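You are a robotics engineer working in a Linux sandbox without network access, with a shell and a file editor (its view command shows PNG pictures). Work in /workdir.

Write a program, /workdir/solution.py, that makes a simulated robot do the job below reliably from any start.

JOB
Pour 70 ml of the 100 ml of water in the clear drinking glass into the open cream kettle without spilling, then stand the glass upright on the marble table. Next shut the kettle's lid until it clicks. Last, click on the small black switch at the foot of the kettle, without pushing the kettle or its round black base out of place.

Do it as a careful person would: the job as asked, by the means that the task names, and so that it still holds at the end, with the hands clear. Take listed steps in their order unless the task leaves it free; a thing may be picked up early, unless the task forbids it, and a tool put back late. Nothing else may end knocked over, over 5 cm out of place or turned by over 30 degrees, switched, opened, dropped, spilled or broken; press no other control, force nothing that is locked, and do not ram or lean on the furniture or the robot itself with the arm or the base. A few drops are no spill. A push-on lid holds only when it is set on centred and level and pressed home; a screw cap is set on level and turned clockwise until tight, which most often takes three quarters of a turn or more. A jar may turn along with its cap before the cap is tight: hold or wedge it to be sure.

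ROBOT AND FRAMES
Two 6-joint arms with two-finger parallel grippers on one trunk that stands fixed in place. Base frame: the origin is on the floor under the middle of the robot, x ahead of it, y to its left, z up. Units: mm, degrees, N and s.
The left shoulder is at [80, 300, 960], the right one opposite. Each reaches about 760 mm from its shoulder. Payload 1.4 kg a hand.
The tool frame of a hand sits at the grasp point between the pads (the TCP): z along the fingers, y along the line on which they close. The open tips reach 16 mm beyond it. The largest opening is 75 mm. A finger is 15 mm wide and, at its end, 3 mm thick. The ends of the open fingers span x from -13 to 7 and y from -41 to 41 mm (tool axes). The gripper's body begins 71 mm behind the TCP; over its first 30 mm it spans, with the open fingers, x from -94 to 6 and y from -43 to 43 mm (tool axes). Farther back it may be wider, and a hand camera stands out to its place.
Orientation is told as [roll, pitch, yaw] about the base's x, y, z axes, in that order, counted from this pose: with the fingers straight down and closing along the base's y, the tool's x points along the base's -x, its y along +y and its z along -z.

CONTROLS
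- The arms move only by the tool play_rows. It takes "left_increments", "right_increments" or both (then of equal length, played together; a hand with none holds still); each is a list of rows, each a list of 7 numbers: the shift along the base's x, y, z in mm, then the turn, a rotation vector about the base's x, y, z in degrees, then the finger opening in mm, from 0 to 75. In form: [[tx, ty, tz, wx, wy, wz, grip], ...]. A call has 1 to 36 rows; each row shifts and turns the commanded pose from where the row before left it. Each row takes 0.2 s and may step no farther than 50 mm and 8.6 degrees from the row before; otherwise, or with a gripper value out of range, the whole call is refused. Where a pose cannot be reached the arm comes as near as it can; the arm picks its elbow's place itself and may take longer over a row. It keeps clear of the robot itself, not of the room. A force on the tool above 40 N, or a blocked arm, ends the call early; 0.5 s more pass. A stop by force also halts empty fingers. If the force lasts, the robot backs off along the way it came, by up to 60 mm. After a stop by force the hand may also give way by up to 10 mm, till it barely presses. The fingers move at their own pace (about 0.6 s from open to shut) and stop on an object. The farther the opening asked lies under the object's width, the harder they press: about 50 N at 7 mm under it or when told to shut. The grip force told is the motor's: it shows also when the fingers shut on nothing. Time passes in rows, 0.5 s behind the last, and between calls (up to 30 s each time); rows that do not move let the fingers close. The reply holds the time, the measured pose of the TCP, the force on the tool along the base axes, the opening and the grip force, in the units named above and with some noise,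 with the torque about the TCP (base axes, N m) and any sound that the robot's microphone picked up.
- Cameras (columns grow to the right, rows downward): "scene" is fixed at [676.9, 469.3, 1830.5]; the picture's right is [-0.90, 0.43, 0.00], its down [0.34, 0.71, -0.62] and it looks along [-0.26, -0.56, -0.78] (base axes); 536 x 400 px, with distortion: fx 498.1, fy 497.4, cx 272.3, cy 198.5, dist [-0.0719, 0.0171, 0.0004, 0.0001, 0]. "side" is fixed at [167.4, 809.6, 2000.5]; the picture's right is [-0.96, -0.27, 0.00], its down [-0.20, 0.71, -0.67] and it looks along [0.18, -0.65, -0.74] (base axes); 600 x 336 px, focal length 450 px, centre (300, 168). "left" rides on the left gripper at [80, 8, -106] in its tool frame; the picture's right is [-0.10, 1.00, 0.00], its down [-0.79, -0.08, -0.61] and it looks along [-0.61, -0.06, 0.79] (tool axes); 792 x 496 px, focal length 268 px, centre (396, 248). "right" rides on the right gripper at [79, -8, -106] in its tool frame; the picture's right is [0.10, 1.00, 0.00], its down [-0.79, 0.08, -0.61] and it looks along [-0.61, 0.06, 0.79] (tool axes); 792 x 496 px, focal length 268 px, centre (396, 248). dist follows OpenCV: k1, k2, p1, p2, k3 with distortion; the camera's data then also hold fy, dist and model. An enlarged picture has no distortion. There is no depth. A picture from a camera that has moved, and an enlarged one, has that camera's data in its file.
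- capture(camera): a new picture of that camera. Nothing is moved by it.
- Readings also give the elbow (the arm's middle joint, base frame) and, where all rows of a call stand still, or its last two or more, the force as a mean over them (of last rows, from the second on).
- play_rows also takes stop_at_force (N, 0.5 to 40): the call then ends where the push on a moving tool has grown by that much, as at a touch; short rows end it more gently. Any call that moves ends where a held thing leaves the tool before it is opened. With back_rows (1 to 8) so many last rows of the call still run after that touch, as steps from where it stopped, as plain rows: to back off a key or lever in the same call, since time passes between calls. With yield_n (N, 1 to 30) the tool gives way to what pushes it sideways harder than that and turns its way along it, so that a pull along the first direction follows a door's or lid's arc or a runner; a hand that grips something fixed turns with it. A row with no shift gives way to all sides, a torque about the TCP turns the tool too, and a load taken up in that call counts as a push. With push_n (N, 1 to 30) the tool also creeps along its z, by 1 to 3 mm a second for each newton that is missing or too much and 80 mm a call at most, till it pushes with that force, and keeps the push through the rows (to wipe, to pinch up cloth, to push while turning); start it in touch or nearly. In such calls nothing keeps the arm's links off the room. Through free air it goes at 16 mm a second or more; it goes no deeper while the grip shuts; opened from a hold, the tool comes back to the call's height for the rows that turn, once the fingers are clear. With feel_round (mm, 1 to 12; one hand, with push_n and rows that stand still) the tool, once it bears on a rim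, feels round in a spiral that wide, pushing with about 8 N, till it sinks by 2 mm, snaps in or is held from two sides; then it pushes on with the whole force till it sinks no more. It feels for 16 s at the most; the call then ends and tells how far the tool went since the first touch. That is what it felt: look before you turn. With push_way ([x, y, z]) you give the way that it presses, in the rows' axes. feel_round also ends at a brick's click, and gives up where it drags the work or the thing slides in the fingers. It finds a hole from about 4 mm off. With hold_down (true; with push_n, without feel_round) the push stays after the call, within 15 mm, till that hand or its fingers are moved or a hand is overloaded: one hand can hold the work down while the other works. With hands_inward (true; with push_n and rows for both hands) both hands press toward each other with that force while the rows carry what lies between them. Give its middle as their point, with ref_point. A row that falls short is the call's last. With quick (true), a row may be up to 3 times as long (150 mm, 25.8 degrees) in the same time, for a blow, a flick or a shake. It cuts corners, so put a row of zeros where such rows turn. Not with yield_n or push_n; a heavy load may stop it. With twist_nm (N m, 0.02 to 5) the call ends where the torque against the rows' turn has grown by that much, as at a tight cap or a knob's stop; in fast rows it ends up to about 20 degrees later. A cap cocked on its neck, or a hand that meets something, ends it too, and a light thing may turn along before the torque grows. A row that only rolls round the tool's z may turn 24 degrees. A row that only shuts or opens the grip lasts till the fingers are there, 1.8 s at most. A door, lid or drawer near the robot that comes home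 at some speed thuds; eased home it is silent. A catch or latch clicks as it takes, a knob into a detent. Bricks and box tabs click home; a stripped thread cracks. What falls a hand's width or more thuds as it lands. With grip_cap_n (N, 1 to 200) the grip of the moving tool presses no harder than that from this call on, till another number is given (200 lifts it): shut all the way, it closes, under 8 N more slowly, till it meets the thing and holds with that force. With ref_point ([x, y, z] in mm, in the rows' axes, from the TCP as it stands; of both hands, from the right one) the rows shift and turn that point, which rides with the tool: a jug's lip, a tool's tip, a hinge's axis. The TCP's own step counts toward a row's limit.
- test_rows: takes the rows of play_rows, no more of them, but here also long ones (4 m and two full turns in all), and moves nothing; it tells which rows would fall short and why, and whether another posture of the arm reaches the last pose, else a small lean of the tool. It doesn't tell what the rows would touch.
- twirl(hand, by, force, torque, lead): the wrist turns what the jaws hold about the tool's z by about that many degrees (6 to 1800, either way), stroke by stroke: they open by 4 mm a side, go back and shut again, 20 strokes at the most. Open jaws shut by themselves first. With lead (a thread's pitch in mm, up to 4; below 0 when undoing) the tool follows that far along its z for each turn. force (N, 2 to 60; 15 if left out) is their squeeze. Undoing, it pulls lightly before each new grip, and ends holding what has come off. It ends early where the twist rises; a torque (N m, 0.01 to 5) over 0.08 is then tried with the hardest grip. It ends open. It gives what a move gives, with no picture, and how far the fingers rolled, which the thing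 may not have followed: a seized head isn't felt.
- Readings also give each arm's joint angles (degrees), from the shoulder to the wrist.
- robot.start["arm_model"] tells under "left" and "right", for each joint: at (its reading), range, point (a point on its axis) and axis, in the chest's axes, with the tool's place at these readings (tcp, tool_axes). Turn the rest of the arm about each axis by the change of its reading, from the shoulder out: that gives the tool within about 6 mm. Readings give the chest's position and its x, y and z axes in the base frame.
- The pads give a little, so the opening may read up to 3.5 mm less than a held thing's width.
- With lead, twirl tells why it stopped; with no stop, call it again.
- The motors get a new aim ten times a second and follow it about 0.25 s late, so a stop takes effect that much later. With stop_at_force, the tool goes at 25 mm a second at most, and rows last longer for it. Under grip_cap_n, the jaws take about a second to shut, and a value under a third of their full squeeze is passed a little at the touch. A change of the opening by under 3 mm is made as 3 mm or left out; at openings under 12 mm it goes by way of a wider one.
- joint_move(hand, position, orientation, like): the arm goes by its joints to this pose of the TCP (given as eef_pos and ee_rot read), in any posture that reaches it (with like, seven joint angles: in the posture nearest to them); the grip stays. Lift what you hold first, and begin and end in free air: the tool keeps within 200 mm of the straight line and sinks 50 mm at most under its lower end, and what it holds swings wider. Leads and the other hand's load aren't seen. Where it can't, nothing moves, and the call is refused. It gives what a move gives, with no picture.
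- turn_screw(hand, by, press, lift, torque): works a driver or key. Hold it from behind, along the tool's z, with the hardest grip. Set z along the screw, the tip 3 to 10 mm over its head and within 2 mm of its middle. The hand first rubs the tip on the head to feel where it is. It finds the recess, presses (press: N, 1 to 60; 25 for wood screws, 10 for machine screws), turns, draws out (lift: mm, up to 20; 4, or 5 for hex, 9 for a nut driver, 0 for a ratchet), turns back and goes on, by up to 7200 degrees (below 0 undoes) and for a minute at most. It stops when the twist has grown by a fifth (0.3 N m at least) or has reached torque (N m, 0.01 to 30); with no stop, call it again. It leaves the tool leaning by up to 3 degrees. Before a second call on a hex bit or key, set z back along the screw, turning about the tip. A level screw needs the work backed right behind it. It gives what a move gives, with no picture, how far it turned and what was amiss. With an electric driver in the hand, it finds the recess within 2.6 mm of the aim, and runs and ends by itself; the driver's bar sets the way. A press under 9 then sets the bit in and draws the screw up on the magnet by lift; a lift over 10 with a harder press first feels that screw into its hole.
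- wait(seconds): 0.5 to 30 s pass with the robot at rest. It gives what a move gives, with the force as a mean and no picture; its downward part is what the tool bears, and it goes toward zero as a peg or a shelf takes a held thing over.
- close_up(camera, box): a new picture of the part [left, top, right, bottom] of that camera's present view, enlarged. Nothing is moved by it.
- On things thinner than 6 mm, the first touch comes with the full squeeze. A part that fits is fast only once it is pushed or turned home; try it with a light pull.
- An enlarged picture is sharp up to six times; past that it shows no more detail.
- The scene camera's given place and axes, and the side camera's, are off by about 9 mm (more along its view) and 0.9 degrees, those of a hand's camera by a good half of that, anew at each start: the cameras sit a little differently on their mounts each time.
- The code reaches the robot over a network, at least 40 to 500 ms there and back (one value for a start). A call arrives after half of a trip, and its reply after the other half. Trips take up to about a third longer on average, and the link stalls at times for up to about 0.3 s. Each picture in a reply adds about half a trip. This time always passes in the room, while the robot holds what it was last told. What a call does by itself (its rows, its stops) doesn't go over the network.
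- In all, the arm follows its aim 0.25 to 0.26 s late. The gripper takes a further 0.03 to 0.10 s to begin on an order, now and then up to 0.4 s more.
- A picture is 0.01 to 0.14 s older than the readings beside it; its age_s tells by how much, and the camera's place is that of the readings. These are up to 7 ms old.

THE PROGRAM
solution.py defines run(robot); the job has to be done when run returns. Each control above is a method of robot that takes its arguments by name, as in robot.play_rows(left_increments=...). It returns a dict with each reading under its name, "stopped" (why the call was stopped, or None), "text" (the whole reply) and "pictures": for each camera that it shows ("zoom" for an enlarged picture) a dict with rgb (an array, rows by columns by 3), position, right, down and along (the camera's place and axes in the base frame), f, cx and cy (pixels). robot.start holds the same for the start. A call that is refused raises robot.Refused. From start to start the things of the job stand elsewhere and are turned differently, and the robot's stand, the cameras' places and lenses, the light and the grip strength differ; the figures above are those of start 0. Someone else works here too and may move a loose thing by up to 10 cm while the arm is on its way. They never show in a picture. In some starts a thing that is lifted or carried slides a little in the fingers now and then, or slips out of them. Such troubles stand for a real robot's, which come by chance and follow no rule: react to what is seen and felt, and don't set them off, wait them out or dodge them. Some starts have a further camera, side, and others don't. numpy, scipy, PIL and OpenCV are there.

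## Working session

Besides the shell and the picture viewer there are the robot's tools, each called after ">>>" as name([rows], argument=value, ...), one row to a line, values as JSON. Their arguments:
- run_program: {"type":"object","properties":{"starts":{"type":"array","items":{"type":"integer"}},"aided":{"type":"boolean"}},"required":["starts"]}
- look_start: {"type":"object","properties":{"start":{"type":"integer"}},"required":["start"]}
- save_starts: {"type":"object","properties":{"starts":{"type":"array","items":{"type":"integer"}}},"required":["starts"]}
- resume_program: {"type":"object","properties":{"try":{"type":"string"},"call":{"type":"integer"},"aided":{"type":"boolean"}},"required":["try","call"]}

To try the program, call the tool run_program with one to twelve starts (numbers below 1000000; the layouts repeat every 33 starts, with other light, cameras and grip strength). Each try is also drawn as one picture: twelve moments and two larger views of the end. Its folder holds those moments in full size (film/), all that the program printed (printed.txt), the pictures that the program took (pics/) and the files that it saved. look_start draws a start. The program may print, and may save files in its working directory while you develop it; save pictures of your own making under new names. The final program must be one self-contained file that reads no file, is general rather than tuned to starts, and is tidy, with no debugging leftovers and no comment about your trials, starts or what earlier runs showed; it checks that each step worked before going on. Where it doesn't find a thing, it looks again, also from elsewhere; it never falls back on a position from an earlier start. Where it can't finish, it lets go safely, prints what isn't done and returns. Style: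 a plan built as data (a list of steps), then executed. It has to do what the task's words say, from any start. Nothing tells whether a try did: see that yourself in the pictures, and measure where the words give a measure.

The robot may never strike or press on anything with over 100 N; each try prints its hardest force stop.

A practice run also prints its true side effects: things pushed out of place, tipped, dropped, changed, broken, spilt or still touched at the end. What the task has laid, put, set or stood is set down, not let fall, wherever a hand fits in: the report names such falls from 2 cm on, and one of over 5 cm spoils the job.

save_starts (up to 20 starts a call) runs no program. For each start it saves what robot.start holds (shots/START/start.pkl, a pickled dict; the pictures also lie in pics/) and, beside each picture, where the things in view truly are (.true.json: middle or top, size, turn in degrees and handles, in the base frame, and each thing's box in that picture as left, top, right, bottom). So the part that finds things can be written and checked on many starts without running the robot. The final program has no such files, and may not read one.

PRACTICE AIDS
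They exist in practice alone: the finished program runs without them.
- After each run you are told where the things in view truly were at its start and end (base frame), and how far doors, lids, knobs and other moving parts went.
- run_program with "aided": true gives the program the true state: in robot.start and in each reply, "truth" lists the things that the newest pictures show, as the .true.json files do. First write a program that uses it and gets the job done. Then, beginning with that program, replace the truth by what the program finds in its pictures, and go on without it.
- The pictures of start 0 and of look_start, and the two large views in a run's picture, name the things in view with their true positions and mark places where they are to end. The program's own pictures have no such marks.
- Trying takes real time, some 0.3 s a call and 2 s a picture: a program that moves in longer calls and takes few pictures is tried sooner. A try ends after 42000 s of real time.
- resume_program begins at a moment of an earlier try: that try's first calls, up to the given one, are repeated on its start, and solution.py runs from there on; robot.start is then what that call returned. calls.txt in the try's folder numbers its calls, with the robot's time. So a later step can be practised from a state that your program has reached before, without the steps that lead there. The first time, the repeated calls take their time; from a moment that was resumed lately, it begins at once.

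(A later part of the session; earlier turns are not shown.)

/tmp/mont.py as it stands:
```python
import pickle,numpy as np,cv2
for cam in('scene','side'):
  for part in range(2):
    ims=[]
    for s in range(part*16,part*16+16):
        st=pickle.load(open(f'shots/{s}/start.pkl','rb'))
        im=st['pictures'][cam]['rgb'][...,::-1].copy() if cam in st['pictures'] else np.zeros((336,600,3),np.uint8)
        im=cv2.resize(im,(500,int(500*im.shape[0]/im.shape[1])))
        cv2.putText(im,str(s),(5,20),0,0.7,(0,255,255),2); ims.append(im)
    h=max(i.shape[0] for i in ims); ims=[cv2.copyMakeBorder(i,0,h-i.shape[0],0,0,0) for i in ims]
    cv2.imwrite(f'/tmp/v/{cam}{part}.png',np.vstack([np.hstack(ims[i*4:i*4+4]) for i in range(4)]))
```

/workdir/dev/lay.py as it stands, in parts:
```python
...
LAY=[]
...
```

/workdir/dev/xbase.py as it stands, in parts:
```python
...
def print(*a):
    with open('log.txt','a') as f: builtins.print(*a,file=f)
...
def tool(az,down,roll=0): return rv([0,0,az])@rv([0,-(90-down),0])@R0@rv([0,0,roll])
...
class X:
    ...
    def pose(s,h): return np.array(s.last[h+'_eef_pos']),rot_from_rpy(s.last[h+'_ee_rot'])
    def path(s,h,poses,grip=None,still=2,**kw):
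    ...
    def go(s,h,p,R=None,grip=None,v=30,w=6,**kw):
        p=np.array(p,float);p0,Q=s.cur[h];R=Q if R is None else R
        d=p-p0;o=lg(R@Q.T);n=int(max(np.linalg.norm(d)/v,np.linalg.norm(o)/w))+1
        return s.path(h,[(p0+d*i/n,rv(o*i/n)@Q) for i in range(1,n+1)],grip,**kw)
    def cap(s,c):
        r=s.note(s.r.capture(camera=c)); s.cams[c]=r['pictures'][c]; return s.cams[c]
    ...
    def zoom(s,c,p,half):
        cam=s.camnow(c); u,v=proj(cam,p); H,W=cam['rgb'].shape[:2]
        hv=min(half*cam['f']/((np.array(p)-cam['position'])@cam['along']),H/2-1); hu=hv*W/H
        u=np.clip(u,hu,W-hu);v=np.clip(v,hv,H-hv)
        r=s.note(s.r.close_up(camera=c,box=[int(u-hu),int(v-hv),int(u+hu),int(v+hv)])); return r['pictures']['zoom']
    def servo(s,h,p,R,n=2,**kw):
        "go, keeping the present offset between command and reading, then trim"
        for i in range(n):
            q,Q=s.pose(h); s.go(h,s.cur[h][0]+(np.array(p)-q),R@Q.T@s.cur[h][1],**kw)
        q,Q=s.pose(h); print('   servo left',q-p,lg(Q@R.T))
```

```bash
cd /workdir/dev; cat xbase.py x5.py plan0.py plan1.py lay.py kin.py; ls ../runs/*/pics | head -150; cat ../shots/0/pics/*scene.true.json | head -80
```

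```text
import numpy as np, pickle, json
from scipy.spatial.transform import Rotation as Rot
np.set_printoptions(precision=1,suppress=True,linewidth=160)
import builtins
def print(*a):
    with open('log.txt','a') as f: builtins.print(*a,file=f)
R0=np.diag([-1.,1,-1])
def rot_from_rpy(rpy): return Rot.from_euler('xyz',rpy,degrees=True).as_matrix()@R0
def rv(v): return Rot.from_rotvec(np.radians(v)).as_matrix()
def lg(R): return np.degrees(Rot.from_matrix(R).as_rotvec())
def tool(az,down,roll=0): return rv([0,0,az])@rv([0,-(90-down),0])@R0@rv([0,0,roll])
def proj(c,p):
    d=np.array(p)-c['position']; z=d@c['along']; return c['cx']+c['f']*(d@c['right'])/z,c['cy']+c['f']*(d@c['down'])/z
class X:
    def __init__(s,robot):
        s.r=robot; st=s.last=robot.start; s.T={}
        s.cur={h:[np.array(st[h+'_eef_pos']),rot_from_rpy(st[h+'_ee_rot'])] for h in('left','right')}
        s.grip={h:st[h+'_opening'] for h in s.cur}; s.note(st); s.cams=dict(st['pictures'])
    def note(s,r):
        if 'left_eef_pos' in r: s.last=r
        for t in r.get('truth',[]) or []: s.T[t['name']]=t
        return r
    def pose(s,h): return np.array(s.last[h+'_eef_pos']),rot_from_rpy(s.last[h+'_ee_rot'])
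    def path(s,h,poses,grip=None,still=2,**kw):
        if grip is not None: s.grip[h]=grip
        rows=[];p0,Q=s.cur[h]
        for p,R in poses:
            rows.append([*(p-p0),*lg(R@Q.T),s.grip[h]]); p0,Q=p,R
        rows+=[[0]*6+[s.grip[h]]]*still
        s.cur[h]=[p0,Q]
        for i in range(0,len(rows),36):
            r=s.note(s.r.play_rows(**{h+'_increments':[[float(v) for v in x] for x in rows[i:i+36]]},**kw))
            ex=[l for l in r['text'].split('\n') if not l.startswith(('left_','right_','chest','clock','left joints','right joints'))]
            if r['stopped'] or 'out of reach' in r['text']:
                s.cur[h]=list(s.pose(h)); break
        p,R=s.pose(h)
        print('t',r['clock'],h,'cmd',p0,'err',p-p0,lg(R@Q.T),'F',r[h+'_wrist_force'],r.get(h+'_mean force'),'open',r[h+'_opening'],r[h+'_grasp_force'],r['stopped'],ex)
        return r
    def go(s,h,p,R=None,grip=None,v=30,w=6,**kw):
        p=np.array(p,float);p0,Q=s.cur[h];R=Q if R is None else R
        d=p-p0;o=lg(R@Q.T);n=int(max(np.linalg.norm(d)/v,np.linalg.norm(o)/w))+1
        return s.path(h,[(p0+d*i/n,rv(o*i/n)@Q) for i in range(1,n+1)],grip,**kw)
    def cap(s,c):
        r=s.note(s.r.capture(camera=c)); s.cams[c]=r['pictures'][c]; return s.cams[c]
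    def camnow(s,c):
        if c not in('left','right'): return s.cams[c]
        st=s.r.start; c0=st['pictures'][c]; p0,Q=np.array(st[c+'_eef_pos']),rot_from_rpy(st[c+'_ee_rot']); p,R=s.pose(c); M=R@Q.T
        return dict(c0,position=p+M@(c0['position']-p0),right=M@c0['right'],down=M@c0['down'],along=M@c0['along'])
    def zoom(s,c,p,half):
        cam=s.camnow(c); u,v=proj(cam,p); H,W=cam['rgb'].shape[:2]
        hv=min(half*cam['f']/((np.array(p)-cam['position'])@cam['along']),H/2-1); hu=hv*W/H
        u=np.clip(u,hu,W-hu);v=np.clip(v,hv,H-hv)
        r=s.note(s.r.close_up(camera=c,box=[int(u-hu),int(v-hv),int(u+hu),int(v+hv)])); return r['pictures']['zoom']
    def servo(s,h,p,R,n=2,**kw):
        "go, keeping the present offset between command and reading, then trim"
        for i in range(n):
            q,Q=s.pose(h); s.go(h,s.cur[h][0]+(np.array(p)-q),R@Q.T@s.cur[h][1],**kw)
        q,Q=s.pose(h); print('   servo left',q-p,lg(Q@R.T))
PAR={7:(62,-90,1.0),12:(62,-70,1.0),26:(62,-90,3.0),14:(62,-70,3.0)}
KEY={7:569.8,12:784.2,26:583.7,14:604.0}
def run(robot):
    x=X(robot); g=np.array(x.T['table glass']['centre']);k=np.array(x.T['kettle base']['centre'])*[1,1,0]
    s=[s for s in KEY if abs(KEY[s]-robot.start['pictures']['scene']['position'][0])<.15][0]; dep,phi,w=PAR[s]; print('PAR',PAR[s])
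    az=-10; f=rv([0,0,az])@[1,0,0]
    x.go('left',[x.cur['left'][0][0]-20,280,980],tool(0,70))
    x.go('left',g-100*f+[0,0,110],tool(az,42))
    x.zoom('left',g,70)
    x.go('left',g-70*f+[0,0,45-dep],tool(az,0))
    x.servo('left',g+[0,0,45-dep],tool(az,0),v=15)
    x.go('left',x.cur['left'][0],grip=0,still=5); x.cap('left'); print(x.T['table glass'],x.pose('left')[0])
    p0,Q0=x.pose('left'); G=np.array(x.T['table glass']['centre'])+[0,0,45]
    x.go('left',x.cur['left'][0]+[-10,0,70],v=10)
    Z=rv([0,0,-30-az]); pd=rv([0,0,-30+phi])@[1,0,0]; ax=np.cross([0,0,1],pd); lip=Z@(G-p0)+27*pd
    def at(th):
        M=rv(ax*th); Lp=k+[-3,3,1072+np.interp(th,[0,30,45,60,76],[115,98,78,60,40])]-pd*np.interp(th,[0,30],[20,0]); return Lp-M@lip,M@Z@Q0
    p,R=at(0); x.servo('left',[p0[0]-30,p0[1],p[2]],R,v=15,n=1); x.servo('left',p,R,v=15,n=1)
    x.go('right',[300,-280,1000],tool(0,60)); x.go('right',k+[-200,-150,1160],tool(40,35))
    x.servo('left',*at(25),n=1,v=8,w=3); x.servo('left',*at(28),n=1)
    x.cap('left'); print(x.T['table glass'],x.pose('left')[0])
    q,Q=x.pose('left'); dp=x.cur['left'][0]-q; dR=x.cur['left'][1]@Q.T
    def tilt(a,b,w,still):
        x.path('left',[(at(t)[0]+dp,dR@at(t)[1]) for t in np.linspace(a,b,int(abs(b-a)/w)+1)[1:]],still=still)
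    tilt(28,55,w,0); x.zoom('right',x.pose('left')[0],80)
    tilt(55,68,w,0); x.zoom('right',x.pose('left')[0],80)
    robot.wait(seconds=3); x.zoom('right',x.pose('left')[0],80); x.cap('left'); print(x.T['table glass'],x.pose('left')[0])
    tilt(68,0,5,2)
    x.zoom('right',x.pose('left')[0],80); x.zoom('scene',k+[0,0,950],160)
    x.servo('left',[p0[0]-30,p0[1],p[2]],Q0,v=20,n=1); x.servo('left',p0+[0,0,30],Q0,v=20,n=1); x.servo('left',p0+[0,0,-3],Q0,v=5,n=1)
    x.go('left',x.cur['left'][0]+[0,0,-12],v=5); x.go('left',x.cur['left'][0],grip=75,still=5)
    x.go('left',g-70*f+[0,0,45-dep],tool(az,0)); x.go('left',g-100*f+[0,0,110],tool(az,42)); x.zoom('left',g,70)
from kin import *
np.set_printoptions(precision=1,suppress=True,linewidth=170)
def ikm(p,R,side=1):
    "margins: reach mm, joint deg"
    W=p-43*R[:,0]-167*R[:,2]; d=W[:2]-[60,300*side]; r=np.linalg.norm(d); e=np.r_[d/r,0]; n=np.array([-e[1],e[0],0]); z=R[:,2]
    j5=np.degrees(np.arcsin(z@n)); pitch=np.arctan2(-z[2],z@e)
    u=np.cos(pitch)*e-np.sin(pitch)*np.array([0,0,1]); a5=np.cross(n,u)
    j6=np.degrees(np.arctan2(R[:,1]@a5,R[:,0]@a5))
    a=r-20-74*np.cos(pitch); b=W[2]-960+74*np.sin(pitch); D=np.hypot(a,b)
    c=np.clip((D*D+252.2**2-264**2)/(2*D*252.2),-1,1); fore=np.arctan2(b,a)-np.arccos(c)
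    j4=np.degrees(pitch+fore)-14.2
    return 516-D,j4,j5,j6
def hand_pts(op):
    P=[]
    for s in(-1,1):
        h=op/2
        V=np.array([[5,h,17],[-8,h,17],[5,h+3,17],[-8,h+3,17],[6,h,-63],[6,h+21,-63],[-88,h,-57],[-88,h+13,-57],[6,h+21,-70],[-88,h+13,-70]])*[1,s,1]
        for i,j in[(0,4),(1,6),(2,5),(3,7),(5,7),(8,9),(4,6),(2,7),(3,5)]:
            P+=[V[i]+(V[j]-V[i])*t for t in np.linspace(0,1,7)]
    P+=[[x,y,z] for x in(-94,-60,-30,6) for y in(-43,-20,0,20,43) for z in(-71,-101)]
    P+=[[-44+30*np.cos(a),30*np.sin(a),z] for a in np.arange(8)*np.pi/4 for z in(-120,-150,-180)]
    P+=[[83+dx,8+dy,-112+dz] for dy in(-12,12) for dx,dz in((17.5,0),(-17.5,0),(0,17.5),(0,-17.5))]+[[x,4,-107] for x in(0,25,50)]
    return np.array(P,float)
def box(P,lo,hi):
    d=np.maximum(np.array(lo)-P,P-np.array(hi)); return np.linalg.norm(np.maximum(d,0),axis=1)+np.minimum(d.max(1),0)
def kettle(P):
    r=np.hypot(P[:,0],P[:,1]); ang=np.arctan2(P[:,0],P[:,1]); z=P[:,2]
    rr=np.interp(z,[880,1072],[78,59])+np.clip((z-1020)/52,0,1)*18*np.exp(-(ang/.3)**2)
    a=r-rr;b=z-1074; d=np.hypot(np.maximum(a,0),np.maximum(b,0))+np.minimum(np.maximum(a,b),0)
    a=r-90;b=z-884; return np.minimum(d,np.hypot(np.maximum(a,0),np.maximum(b,0))+np.minimum(np.maximum(a,b),0))
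def lid(P):
    c=np.array([0,-53,1135.]);n=np.array([0,np.sin(np.radians(82)),-np.cos(np.radians(82))]); h=(P-c)@n; r=np.linalg.norm(P-c-np.outer(h,n),axis=1)
    return np.hypot(np.maximum(r-60,0),np.maximum(abs(h)-7,0))
def press(P): return np.minimum(box(P,[-75,202,860],[187,502,975]),box(P,[-139,235,932],[-70,470,958]))
def table(P): return box(P,[-162,-600,820],[600,900,860])
GL=np.array([[r*np.cos(a),r*np.sin(a),z] for a in np.arange(16)*np.pi/8 for z,r in((0,29),(-22,28),(-45,27),(-68,25.5),(-90,24))])
def pour(K,al,dep,phi,psi,off,up):
    "glass frame: origin at rim centre, tool azimuth 0"
    Rt=tool(0,al); pd=np.array([np.cos(np.radians(phi)),np.sin(np.radians(phi)),0]); lip=27*pd; H=hand_pts(54)@Rt.T+[0,0,-dep]
    Z=rv([0,0,psi-phi]); ax=np.cross([0,0,1],pd); out=[]
    for th in(35,45,60,76):
        M=Z@rv(ax*th); Lp=np.array([off[0],off[1],1072+up+(76-max(th,45))*.5+max(45-th,0)*1.])
        p=Lp+M@(np.array([0,0,-dep])-lip); Hw=Lp+(H-lip)@M.T; G=Lp+(GL-lip)@M.T
        m=ikm(p+K+[0,0,20],M@Rt); A=np.r_[Hw,G]
        below=Hw[Hw[:,2]<Lp[2]+5]; st=np.hypot(*(below[:,:2]-Lp[:2]).T).min() if len(below) else 99
        out.append([m[0],abs(m[1]),abs(m[2]),abs(m[3]),kettle(A).min(),lid(A).min(),st if th>40 else 99])
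    o=np.array(out); return np.array([o[:,0].min(),o[:,1].max(),o[:,2].max(),o[:,3].max(),o[:,4].min(),o[:,5].min(),o[:,6].min()])
if __name__=='__main__':
    for p,R in[([514,115,915],tool(-22,35)),([514,115,915],tool(0,35)),([580,40,1120],tool(-25,35))]: print(ikm(np.array(p,float),R),L.ik(np.array(p,float),R))
    K=np.array([680,-82,0.])
    for al,dep in((0,45),(10,45),(20,40),(25,38),(30,40),(45,20),(60,20),(70,20)):
        res=[]
        for phi in list(range(-180,180,15)):
          for dpsi in range(-90,91,15):
            psi=phi-30+dpsi; off=(-10,12)
            o=pour(K,al,dep,phi,psi,off,28)
            sc=min(o[0]/1.,88-o[1],88-o[2],118-o[3],o[4],o[5],o[6]-8); res.append((sc,phi,psi,o))
        res.sort(key=lambda x:-x[0]); print('alpha',al)
        for r in res[:3]: print('   ',round(r[0],1),r[1:])
from plan0 import *
from lay import LAY
def grasp(K,G,al,az,h,op,short=0):
    R=tool(az,al); f=rv([0,0,az])@[1,0,0]; p=G-K+[0,0,860+h]-short*f
    H=hand_pts(op)@R.T+p; A=np.vstack([H-R[:,2]*d for d in(0,20,40,60)])
    m=ikm(p+K,R); return np.array([kettle(A).min(),press(A).min(),table(A).min(),m[0],88-abs(m[2])])
for s,(K,G) in enumerate(LAY):
    lv=max(((grasp(K,G,0,az,28,75).min(),az) for az in range(-45,61,5)))
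    st=max(((grasp(K,G,al,az,h,70).min(),al,az,h) for az in range(-45,61,5) for al in(30,40,50,60) for h in(55,70)))
    print(s,(G-K)[:2],'level %.0f az %d'%lv,grasp(K,G,0,lv[1],28,75)[:3],'steep %.0f al %d az %d h %d'%st,grasp(K,G,st[1],st[2],st[3],70)[:4])
def pour2(K,al,dep,phi,az,off):
    Rt=tool(0,al); pd=np.array([np.cos(np.radians(phi)),np.sin(np.radians(phi)),0]); lip=27*pd; H=hand_pts(52)@Rt.T+[0,0,-dep]
    Z=rv([0,0,az]); ax=np.cross([0,0,1],pd); out=[]
    for th in(0,30,45,60,72):
        M=Z@rv(ax*th)
        for up in range(15,140,2):
            Lp=np.array([off[0],off[1],1072+up]); A=Lp+(np.r_[H,GL]-lip)@M.T
            if kettle(A).min()>12: break
        p=Lp+M@(np.array([0,0,-dep])-lip); R=M@Rt; n=np.cross([0,0,1],R[:,2]); 
        m=ikm(p+K+[0,0,22],rv(-3*n)@R); out.append([up,m[0],lid(A).min()])
    return np.array(out).T
for K in([680,-82],[680,-32],[680,18],[630,-82]):
  for al,phi in((0,-80),(0,-70),(0,-60),(-5,-70)):
    r=max(((pour2(np.r_[K,0],al,62,phi,az,(-10,8)),az) for az in range(-70,-9,10)),key=lambda t:t[0][1,1:].min())
    print(K,al,phi,r[1],*r[0])
import json,glob,numpy as np
LAY=[]
for s in range(33):
    d={}
    for f in glob.glob(f'/workdir/shots/{s}/pics/*.true.json'):
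        for t in json.load(open(f))['things']: d.setdefault(t['name'],t)
    LAY.append((np.array(d['kettle base']['centre'])*[1,1,0],np.array(d['table glass']['centre'])*[1,1,0]))
import numpy as np, pickle
from scipy.spatial.transform import Rotation as Rot
from scipy.optimize import least_squares
R0=np.diag([-1.,1,-1])
def rot_from_rpy(rpy): return Rot.from_euler('xyz',rpy,degrees=True).as_matrix()@R0
def rpy_from_rot(R): return Rot.from_matrix(R@R0.T).as_euler('xyz',degrees=True)
def rv(v): return Rot.from_rotvec(np.radians(v)).as_matrix()
class Arm:
    def __init__(s,st,hand):
        m=st['arm_model'][hand]; s.idx=[0,1,3,4,5,6]
        s.at=np.array(m['at'])[s.idx]; s.rng=np.array(m['range'])[s.idx]
        s.pt=np.array(m['point'])[s.idx]+np.array([0,0,960.]); s.ax=np.array(m['axis'])[s.idx]
        s.ax/=np.linalg.norm(s.ax,axis=1)[:,None]
        s.tcp=np.array(m['tcp'])+np.array([0,0,960.]); s.R=np.array(m['tool_axes']).T
    def fk(s,q,pts=False):
        R=np.eye(3);t=np.zeros(3);P=[]
        for i in range(6):
            P.append(R@s.pt[i]+t)
            Ri=rv(s.ax[i]*(q[i]-s.at[i]))
            t=R@(s.pt[i]-Ri@s.pt[i])+t; R=R@Ri
        if pts: return R@s.tcp+t,R@s.R,np.array(P)
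        return R@s.tcp+t,R@s.R
    def ik(s,p,R,q0=None):
        q0=s.at if q0 is None else q0
        def f(q):
            pp,RR=s.fk(q); return np.r_[pp-p,200*Rot.from_matrix(RR@R.T).as_rotvec()]
        r=least_squares(f,np.clip(q0,s.rng[:,0]+.1,s.rng[:,1]-.1),bounds=(s.rng[:,0],s.rng[:,1]))
        return r.x,np.linalg.norm(r.fun)
def tool(az,down,roll=0):
    "fingers point toward azimuth az (deg, from +x toward +y), down deg under the level; roll about z"
    return rv([0,0,az])@rv([0,-(90-down),0])@R0@rv([0,0,roll])
st0=pickle.load(open('/workdir/shots/0/start.pkl','rb'))
L=Arm(st0,'left'); Rr=Arm(st0,'right')
../runs/003_start0/pics:
000_left.json
000_left.png
000_right.json
000_right.png
000_scene.json
000_scene.png
000_side.json
000_side.png
001_zoom.json
001_zoom.png
002_zoom.json
002_zoom.png
003_zoom.json
003_zoom.png
004_zoom.json
004_zoom.png
005_zoom.json
005_zoom.png
006_zoom.json
006_zoom.png
009_left.json
009_left.png
012_left.json
012_left.png
013_side.json
013_side.png
015_left.json
015_left.png
019_right.json
019_right.png
021_right.json
021_right.png
022_scene.json
022_scene.png
023_zoom.json
023_zoom.png

../runs/004_start0/pics:
000_left.json
000_left.png
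000_right.json
000_right.png
000_scene.json
000_scene.png
000_side.json
000_side.png
020_right.json
020_right.png

../runs/005_start0/pics:
000_left.json
000_left.png
000_right.json
000_right.png
000_scene.json
000_scene.png
000_side.json
000_side.png
006_right.json
006_right.png
007_zoom.json
007_zoom.png
008_zoom.json
008_zoom.png
009_zoom.json
009_zoom.png
013_left.json
013_left.png
014_zoom.json
014_zoom.png
015_zoom.json
015_zoom.png
017_left.json
017_left.png
018_zoom.json
018_zoom.png
021_left.json
021_left.png
022_zoom.json
022_zoom.png
023_zoom.json
023_zoom.png
025_left.json
025_left.png
026_zoom.json
026_zoom.png
028_left.json
028_left.png
029_zoom.json
029_zoom.png
031_zoom.json
031_zoom.png
033_right.json
033_right.png
034_zoom.json
034_zoom.png

../runs/006_start30/pics:
000_left.json
000_left.png
000_right.json
000_right.png
000_scene.json
000_scene.png
000_side.json
000_side.png
003_scene.json
003_scene.png
004_zoom.json
004_zoom.png
005_zoom.json
005_zoom.png
006_zoom.json
006_zoom.png
007_zoom.json
007_zoom.png
008_side.json
008_side.png
009_zoom.json
009_zoom.png
010_zoom.json
010_zoom.png
011_zoom.json
011_zoom.png
012_zoom.json
012_zoom.png
014_left.json
014_left.png
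015_zoom.json
015_zoom.png
018_left.json
018_left.png
022_right.json
022_right.png
024_right.json
024_right.png
025_zoom.json
025_zoom.png

../runs/007_start7/pics:
000_left.json
000_left.png
000_right.json
000_right.png
000_scene.json
000_scene.png
000_side.json
000_side.png
003_left.json
{"time_s": 0.0, "things": [{"name": "table glass", "centre": [514.0, 115.0, 905.0], "size": [60.0, 57.0, 90.0], "yaw": -112.0, "tilt": 0, "foot_top_z": [860.0, 950.0], "box": [251, 315, 283, 359]}, {"name": "kettle", "centre": [580.0, -63.0, 974.0], "size": [219.0, 156.0, 196.0], "yaw": -90.0, "tilt": 0, "foot_top_z": [876.0, 1072.0], "handles": [[580.0, -157.0, 989.0]], "box": [164, 220, 247, 332]}, {"name": "marble table", "top": [850.0, 200.0, 860.0], "size": [1540.0, 790.0], "yaw": 90.0}, {"name": "kettle lid", "centre": [581.0, -85.0, 1132.0], "handles": [[580.0, -106.0, 1152.0]], "moves": "turns", "axis": [1.0, 0.0, 0.0], "pivot": [580.0, -94.0, 1075.0], "now": 82.0, "shut_open": [0.0, 82.0], "box": [149, 182, 214, 225]}, {"name": "kettle switch", "centre": [483.0, -87.0, 898.0], "handles": [[479.0, -90.0, 902.0]], "moves": "turns", "axis": [0.5, -0.87, 0.0], "pivot": [517.0, -68.0, 898.0], "now": 0.0, "shut_open": [0.0, 14.0], "box": [234, 247, 249, 262]}, {"name": "kettle base", "centre": [580.0, -32.0, 871.0], "size": [179.0, 179.0, 23.0], "yaw": -90.0, "tilt": 0, "foot_top_z": [860.0, 883.0], "box": [165, 270, 253, 341]}, {"name": "toaster lever", "centre": [571.0, -400.0, 986.0], "handles": [[452.0, -400.0, 1023.0]], "moves": "slides", "axis": [0.0, 0.0, -1.0], "now": -0.0, "shut_open": [0.0, 76.0], "box": [190, 113, 202, 127]}, {"name": "sandwich press plate", "centre": [613.0, 320.0, 953.0], "handles": [[453.0, 320.0, 945.0]], "moves": "turns", "axis": [0.0, 1.0, 0.0], "pivot":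 [754.0, 320.0, 931.0], "now": -0.0, "shut_open": [0.0, 100.0], "box": [171, 354, 354, 406]}, {"name": "toaster", "centre": [602.0, -400.0, 955.0], "size": [170.0, 270.0, 190.0], "yaw": -90.0, "tilt": 0, "foot_top_z": [860.0, 1050.0], "box": [74, 99, 204, 220]}, {"name": "sandwich press", "centre": [636.0, 320.0, 894.0], "size": [300.0, 263.0, 67.0], "yaw": -90.0, "tilt": 0, "foot_top_z": [860.0, 927.0]}]}
```

View /workdir/start0/pics/000_scene.png

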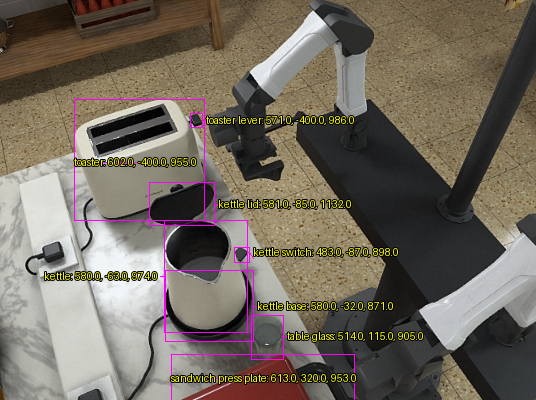

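```bash
mkdir -p /tmp/v; cd /workdir; python3 dev/mont.py /tmp/v/a.png 2 790 runs/006_start30/pics/022_right.png:r runs/006_start30/pics/024_right.png:r runs/006_start30/pics/025_zoom.png:r runs/003_start0/pics/021_right.png:r; cat dev/mont.py
```

```text
import sys,cv2,numpy as np
# usage: mont.py out cols width files...   (file may end in :r to turn by 180)
out,cols,w=sys.argv[1],int(sys.argv[2]),int(sys.argv[3]); ims=[]
for f in sys.argv[4:]:
    r=f.endswith(':r'); f=f[:-2] if r else f
    im=cv2.imread(f)
    if r: im=im[::-1,::-1].copy()
    im=cv2.resize(im,(w,int(w*im.shape[0]/im.shape[1])),interpolation=cv2.INTER_AREA if w<im.shape[1] else cv2.INTER_CUBIC)
    cv2.putText(im,'/'.join(f.split('/')[-3:]).replace('/pics','')[-34:-4],(3,14),0,0.45,(0,255,255),1); ims.append(im)
h=max(i.shape[0] for i in ims); ims=[cv2.copyMakeBorder(i,0,h-i.shape[0],0,0,0) for i in ims]
while len(ims)%cols: ims.append(np.zeros_like(ims[0]))
cv2.imwrite(out,np.vstack([np.hstack(ims[i:i+cols]) for i in range(0,len(ims),cols)]))
```

View /tmp/v/a.png

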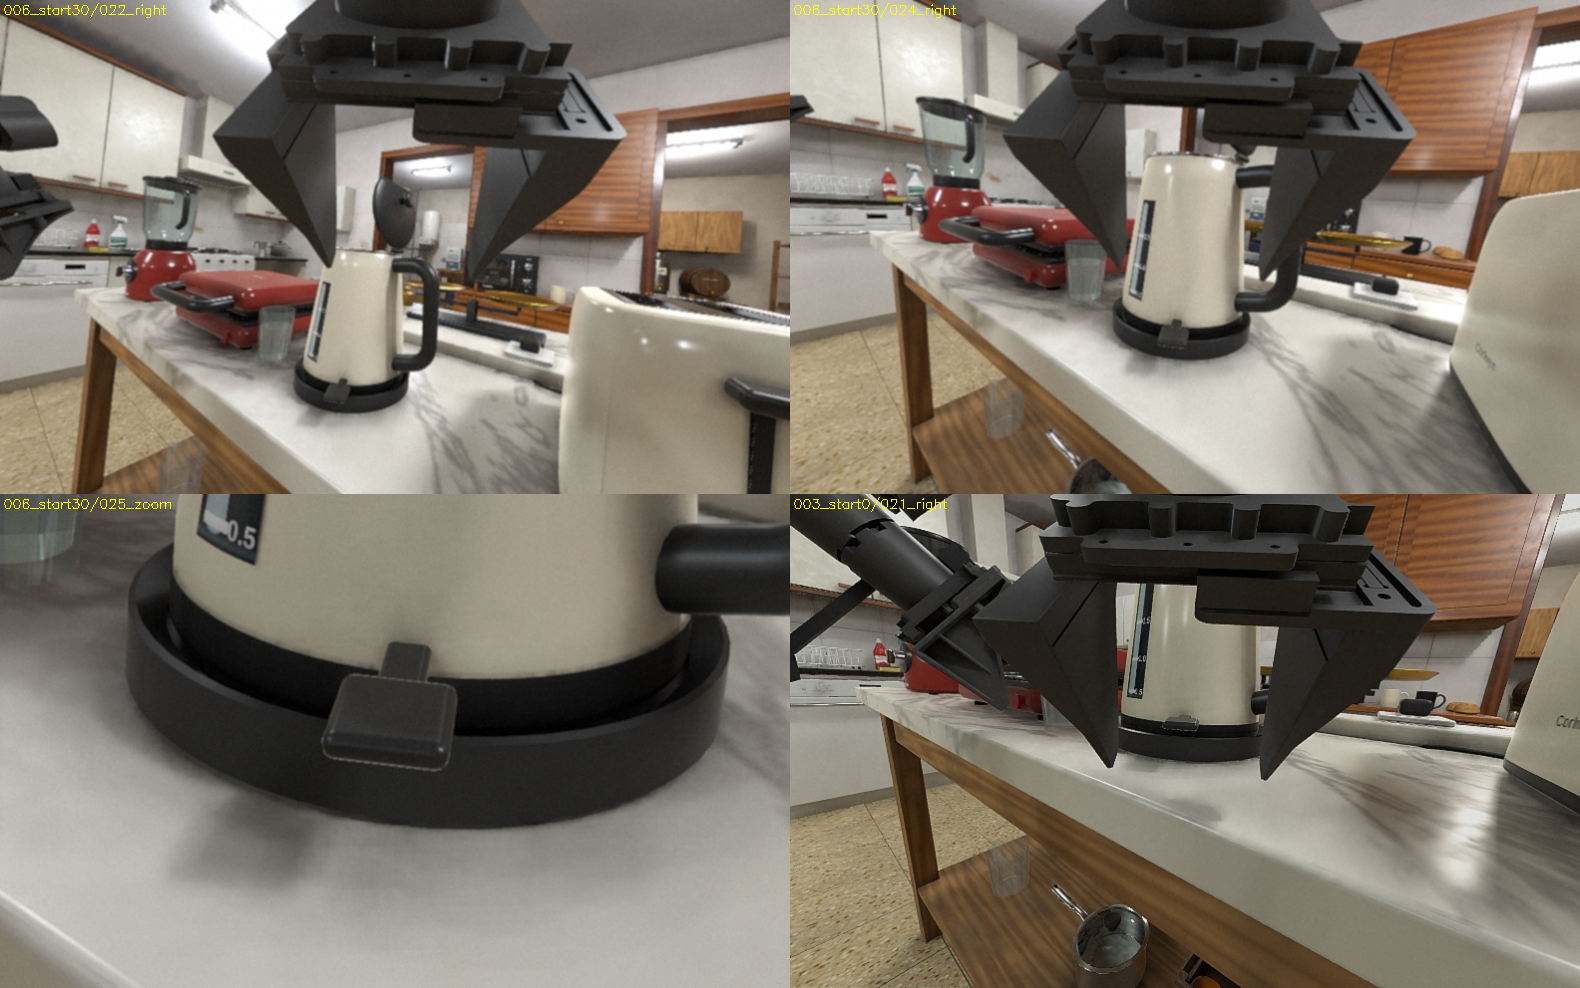

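```bash
cd /workdir/dev; cat > x6.py <<'EOF'
def run(robot):
    x=X(robot); k=np.array(x.T['kettle base']['centre'])*[1,1,0]; h='right'
    def state():
        x.cap('scene'); print('   lid',x.T['kettle lid']['now'],'sw',x.T['kettle switch']['now'],x.T['kettle']['centre'],x.T['kettle']['tilt'],x.T['kettle']['yaw'],x.T['kettle base']['centre'])
    piv=k+[0,-62,1075]; az=np.degrees(np.arctan2(k[1]+300,k[0]-60)); dip=18; R=tool(az,dip)
    def at(a,rad,n):
        a=np.radians(a); return piv+rad*np.array([0,np.cos(a),np.sin(a)])+n*np.array([0,-np.sin(a),np.cos(a)])-12*R[:,2]
    x.go(h,[x.cur[h][0][0]-20,-280,990],tool(0,65),grip=0)
    x.go(h,k+[-230,-140,1190],tool(az,38),grip=75); x.cap(h); x.zoom(h,k+[0,-40,1100],110)
    x.go(h,at(82,92,60),R,grip=0); x.servo(h,at(82,92,45),R,n=1); x.cap(h)
    q,Q=x.pose(h); dp=x.cur[h][0]-q; dR=x.cur[h][1]@Q.T
    for a0,a1 in((82,60),(60,35),(35,10)):
        x.path(h,[(at(a,92,18)+dp,dR@R) for a in np.linspace(a0,a1,7)]); state()
    x.cap(h)
    x.servo(h,at(0,95,25),R,n=1); state()
    for i in range(10):
        r=x.go(h,x.cur[h][0]+[0,0,-12],v=4,still=3); state()
        if 'click' in r['text'] or r['stopped']: break
    x.cap(h)
    x.go(h,at(0,95,70)+dp,v=10); state()
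    x.go(h,k+[-230,-140,1190],tool(az,38),grip=75); x.cap(h); x.zoom(h,k+[0,-40,1080],110); x.zoom('scene',k+[0,0,1000],190)
    sw=np.array(x.T['kettle switch']['handles'][0]); R=tool(28,48)
    x.go(h,k+[-190,-120,1010],R); x.cap(h); x.zoom(h,sw,45)
    x.go(h,sw+[0,0,30]-16*R[:,2],R,grip=0,v=15); x.servo(h,sw+[0,0,22]-16*R[:,2],R,n=2); x.cap(h); x.zoom(h,sw,45)
    for i in range(10):
        r=x.go(h,x.cur[h][0]+[0,0,-7],v=3,still=3); state()
        if 'click' in r['text'] or r['stopped']: break
    x.zoom(h,sw,45)
    x.go(h,x.cur[h][0]+[0,0,50],v=10); x.go(h,k+[-190,-120,1010],R,grip=75); x.cap(h); x.zoom(h,sw,45); state()
EOF
cat xbase.py x6.py > ../solution.py; python3 -c "
from lay import LAY
for i,(k,g) in enumerate(LAY): print(i,k[:2],(g-k)[:2],end=' | ')"
```

```text
0 [580. -32.] [-66. 147.] | 1 [680. -82.] [-121.  149.] | 2 [630. -32.] [ -3. 152.] | 3 [630. -32.] [-55. 153.] | 4 [580.  18.] [-52. 141.] | 5 [680. -82.] [-113.  139.] | 6 [680.  18.] [-57. 144.] | 7 [580. -82.] [-116.  137.] | 8 [680. -32.] [-127.  193.] | 9 [630.  18.] [-58. 145.] | 10 [630. -32.] [-81. 148.] | 11 [630. -32.] [-85. 146.] | 12 [630.  18.] [-127.  141.] | 13 [630. -82.] [-76. 146.] | 14 [630. -32.] [-111.  147.] | 15 [630. -32.] [-63. 150.] | 16 [680. -32.] [-123.  168.] | 17 [680. -32.] [-77. 146.] | 18 [630. -82.] [-57. 141.] | 19 [630. -32.] [-126.  186.] | 20 [680. -32.] [-127.  199.] | 21 [580. -32.] [-73. 147.] | 22 [580.  18.] [-67. 154.] | 23 [630.  18.] [-35. 138.] | 24 [580. -82.] [-63. 135.] | 25 [630. -82.] [-84. 142.] | 26 [630. -82.] [-120.  145.] | 27 [630. -32.] [-125.  211.] | 28 [630. -32.] [-34. 157.] | 29 [630. -82.] [-67. 153.] | 30 [630. -32.] [-40. 153.] | 31 [680. -82.] [-110.  143.] | 32 [630. -32.] [-47. 143.] | 
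```

>>> run_program(starts=[6,7,1], aided=true)

```text
start 6: the program crashed; ended at 8 s after 8 calls; force stops 0; side effects: none; picture: runs/009_start6/film.png
truly, at the start (base frame, mm): table glass middle [623.0, 162.0, 905.0], turned 180.0 degrees; kettle middle [680.0, -13.0, 974.0], turned -90.0 degrees; marble table top [950.0, 250.0, 860.0], turned 90.0 degrees; kettle lid middle [681.0, -35.0, 1132.0], turned to 82.0 degrees (shut 0.0, open 82.0); kettle switch middle [583.0, -37.0, 898.0], turned to 0.0 degrees (shut 0.0, open 14.0); kettle base middle [680.0, 18.0, 871.0], turned -90.0 degrees; toaster browning dial middle [562.0, -380.0, 898.0], turned to 100.0 degrees (shut 0.0, open 250.0); sandwich press switch middle [599.0, 260.0, 888.0], turned to -7.0 degrees (shut -7.0, open 7.0); toaster lever middle [671.0, -350.0, 986.0], slid to -0.0 (shut 0.0, open 76.0); toaster middle [702.0, -350.0, 955.0], turned -90.0 degrees; sandwich press plate middle [713.0, 370.0, 953.0], turned to -0.0 degrees (shut 0.0, open 100.0); sandwich press middle [736.0, 370.0, 894.0], turned -90.0 degrees
truly, at the end (base frame, mm): table glass middle [623.0, 162.0, 905.0], turned 180.0 degrees; kettle middle [680.0, -13.0, 974.0], turned -90.0 degrees; marble table top [950.0, 250.0, 860.0], turned 90.0 degrees; kettle lid middle [681.0, -35.0, 1132.0], turned to 82.0 degrees (shut 0.0, open 82.0); kettle switch middle [583.0, -37.0, 898.0], turned to 0.0 degrees (shut 0.0, open 14.0); kettle base middle [680.0, 18.0, 871.0], turned -90.0 degrees; sandwich press switch middle [599.0, 260.0, 888.0], turned to -7.0 degrees (shut -7.0, open 7.0); toaster lever middle [671.0, -350.0, 986.0], slid to -0.0 (shut 0.0, open 76.0); sandwich press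 plate middle [713.0, 370.0, 953.0], turned to -0.0 degrees (shut 0.0, open 100.0); toaster middle [702.0, -350.0, 955.0], turned -90.0 degrees; sandwich press middle [736.0, 370.0, 894.0], turned -90.0 degrees; toaster plug middle [950.0, -210.0, 903.0], turned 90.0 degrees; toaster cord middle [927.0, -249.0, 873.0]
truly, parts that move: kettle lid turns from 0 (shut) to 82 (open) degrees: 82 at the start, 82 to 82 on the way, 82 at the end; kettle switch turns from 0 (shut) to 14 (open) degrees: 0 at the start, 0 to 0 on the way, 0 at the end; toaster browning dial turns from 0 (shut) to 250 (open) degrees: 100 at the start, 100 to 100 on the way, 100 at the end; sandwich press switch turns from -7 (shut) to 7 (open) degrees: -7 at the start, -7 to -7 on the way, -7 at the end; toaster lever slides from 0 (shut) to 76 (open) mm: -0 at the start, -0 to -0 on the way, -0 at the end; sandwich press plate turns from 0 (shut) to 100 (open) degrees: -0 at the start, -0 to -0 on the way, -0 at the end
Traceback (most recent call last):
  File "solution.py", line 71, in run
    x.path(h,[(at(a,92,18)+dp,dR@R) for a in np.linspace(a0,a1,7)]); state()
    ~~~~~~^^^^^^^^^^^^^^^^^^^^^^^^^^^^^^^^^^^^^^^^^^^^^^^^^^^^^^^^^
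  File "solution.py", line 32, in path
    r=s.note(s.r.play_rows(**{h+'_increments':[[float(v) for v in x] for x in rows[i:i+36]]},**kw))
             ~~~~~~~~~~~~~^^^^^^^^^^^^^^^^^^^^^^^^^^^^^^^^^^^^^^^^^^^^^^^^^^^^^^^^^^^^^^^^^^^^^^^^
Refused: row 1 steps farther than a row can; nothing moved

start 7: the program ran to its end; ended at 67 s after 65 calls; force stops 0; side effects: none; picture: runs/009_start7/film.png
truly, at the start (base frame, mm): table glass middle [464.0, 55.0, 905.0], turned -14.0 degrees; kettle middle [580.0, -113.0, 974.0], turned -90.0 degrees; marble table top [850.0, 150.0, 860.0], turned 90.0 degrees; kettle lid middle [581.0, -135.0, 1132.0], turned to 82.0 degrees (shut 0.0, open 82.0); kettle switch middle [483.0, -137.0, 898.0], turned to 0.0 degrees (shut 0.0, open 14.0); kettle base middle [580.0, -82.0, 871.0], turned -90.0 degrees; toaster cancel button middle [465.0, -420.0, 898.0], slid to -0.0 (shut 0.0, open 2.0); toaster browning dial middle [462.0, -480.0, 898.0], turned to 100.0 degrees (shut 0.0, open 250.0); toaster lever middle [571.0, -450.0, 986.0], slid to -0.0 (shut 0.0, open 76.0); toaster middle [602.0, -450.0, 955.0], turned -90.0 degrees; sandwich press plate middle [613.0, 270.0, 953.0], turned to -0.0 degrees (shut 0.0, open 100.0); sandwich press middle [636.0, 270.0, 894.0], turned -90.0 degrees; toaster cord middle [827.0, -349.0, 873.0]
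truly, at the end (base frame, mm): table glass middle [464.0, 55.0, 905.0], turned -14.0 degrees; kettle middle [580.0, -113.0, 974.0], turned -90.0 degrees; marble table top [850.0, 150.0, 860.0], turned 90.0 degrees; kettle lid middle [581.0, -85.0, 1078.0], turned to 2.9 degrees (shut 0.0, open 82.0); kettle switch middle [485.0, -137.0, 889.0], turned to 14.0 degrees (shut 0.0, open 14.0); kettle base middle [580.0, -82.0, 871.0], turned -90.0 degrees; toaster lever middle [571.0, -450.0, 986.0], slid to -0.0 (shut 0.0, open 76.0); sandwich press plate middle [613.0, 270.0, 953.0], turned to -0.0 degrees (shut 0.0, open 100.0); sandwich press middle [636.0, 270.0, 894.0], turned -90.0 degrees; toaster middle [602.0, -450.0, 955.0], turned -90.0 degrees; blender speed dial middle [477.0, 700.0, 945.0], turned to 0.0 degrees (shut 0.0, open 120.0)
truly, parts that move: kettle lid turns from 0 (shut) to 82 (open) degrees: 82 at the start, 1.9 to 82 on the way, 2.9 at the end; kettle switch turns from 0 (shut) to 14 (open) degrees: 0 at the start, 0 to 14 on the way, 14 at the end; toaster cancel button slides from 0 (shut) to 2 (open) mm: -0 at the start, -0 to -0 on the way, -0 at the end; toaster browning dial turns from 0 (shut) to 250 (open) degrees: 100 at the start, 100 to 100 on the way, 100 at the end; toaster lever slides from 0 (shut) to 76 (open) mm: -0 at the start, -0 to -0 on the way, -0 at the end; sandwich press plate turns from 0 (shut) to 100 (open) degrees: -0 at the start, -0 to -0 on the way, -0 at the end; sandwich press switch turns from -7 (shut) to 7 (open) degrees: -7 at the start, -7 to -7 on the way, -7 at the end; blender speed dial turns from 0 (shut) to 120 (open) degrees: 0 at the start, 0 to 0 on the way, 0 at the end

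start 1: the program ran to its end; ended at 60 s after 51 calls; force stops 0; side effects: none; picture: runs/009_start1/film.png
truly, at the start (base frame, mm): table glass middle [559.0, 67.0, 905.0], turned -97.0 degrees; kettle middle [680.0, -113.0, 974.0], turned -90.0 degrees; marble table top [950.0, 150.0, 860.0], turned 90.0 degrees; kettle lid middle [681.0, -135.0, 1132.0], turned to 82.0 degrees (shut 0.0, open 82.0); kettle switch middle [583.0, -137.0, 898.0], turned to 0.0 degrees (shut 0.0, open 14.0); kettle base middle [680.0, -82.0, 871.0], turned -90.0 degrees; toaster browning dial middle [562.0, -480.0, 898.0], turned to 100.0 degrees (shut 0.0, open 250.0); sandwich press switch middle [599.0, 160.0, 888.0], turned to -7.0 degrees (shut -7.0, open 7.0); sandwich press plate middle [713.0, 270.0, 953.0], turned to -0.0 degrees (shut 0.0, open 100.0); toaster lever middle [671.0, -450.0, 986.0], slid to -0.0 (shut 0.0, open 76.0); sandwich press middle [736.0, 270.0, 894.0], turned -90.0 degrees; toaster middle [702.0, -450.0, 955.0], turned -90.0 degrees
truly, at the end (base frame, mm): table glass middle [559.0, 67.0, 905.0], turned -97.0 degrees; kettle middle [680.0, -113.0, 974.0], turned -90.0 degrees; marble table top [950.0, 150.0, 860.0], turned 90.0 degrees; kettle lid middle [681.0, -85.0, 1075.0], turned to -0.0 degrees (shut 0.0, open 82.0); kettle switch middle [584.0, -137.0, 889.0], turned to 14.0 degrees (shut 0.0, open 14.0); kettle base middle [680.0, -82.0, 871.0], turned -90.0 degrees; sandwich press switch middle [599.0, 160.0, 888.0], turned to -7.0 degrees (shut -7.0, open 7.0); toaster lever middle [671.0, -450.0, 986.0], slid to -0.0 (shut 0.0, open 76.0); sandwich press plate middle [713.0, 270.0, 953.0], turned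 to -0.0 degrees (shut 0.0, open 100.0); sandwich press middle [736.0, 270.0, 894.0], turned -90.0 degrees; toaster middle [702.0, -450.0, 955.0], turned -90.0 degrees; blender speed dial middle [577.0, 700.0, 945.0], turned to 0.0 degrees (shut 0.0, open 120.0)
truly, parts that move: kettle lid turns from 0 (shut) to 82 (open) degrees: 82 at the start, -0 to 82 on the way, -0 at the end; kettle switch turns from 0 (shut) to 14 (open) degrees: 0 at the start, 0 to 14 on the way, 14 at the end; toaster browning dial turns from 0 (shut) to 250 (open) degrees: 100 at the start, 100 to 100 on the way, 100 at the end; sandwich press switch turns from -7 (shut) to 7 (open) degrees: -7 at the start, -7 to -7 on the way, -7 at the end; sandwich press plate turns from 0 (shut) to 100 (open) degrees: -0 at the start, -0 to -0 on the way, -0 at the end; toaster lever slides from 0 (shut) to 76 (open) mm: -0 at the start, -0 to -0 on the way, -0 at the end; toaster cancel button slides from 0 (shut) to 2 (open) mm: -0 at the start, -0 to -0 on the way, -0 at the end; blender speed dial turns from 0 (shut) to 120 (open) degrees: 0 at the start, 0 to 0 on the way, 0 at the end
```

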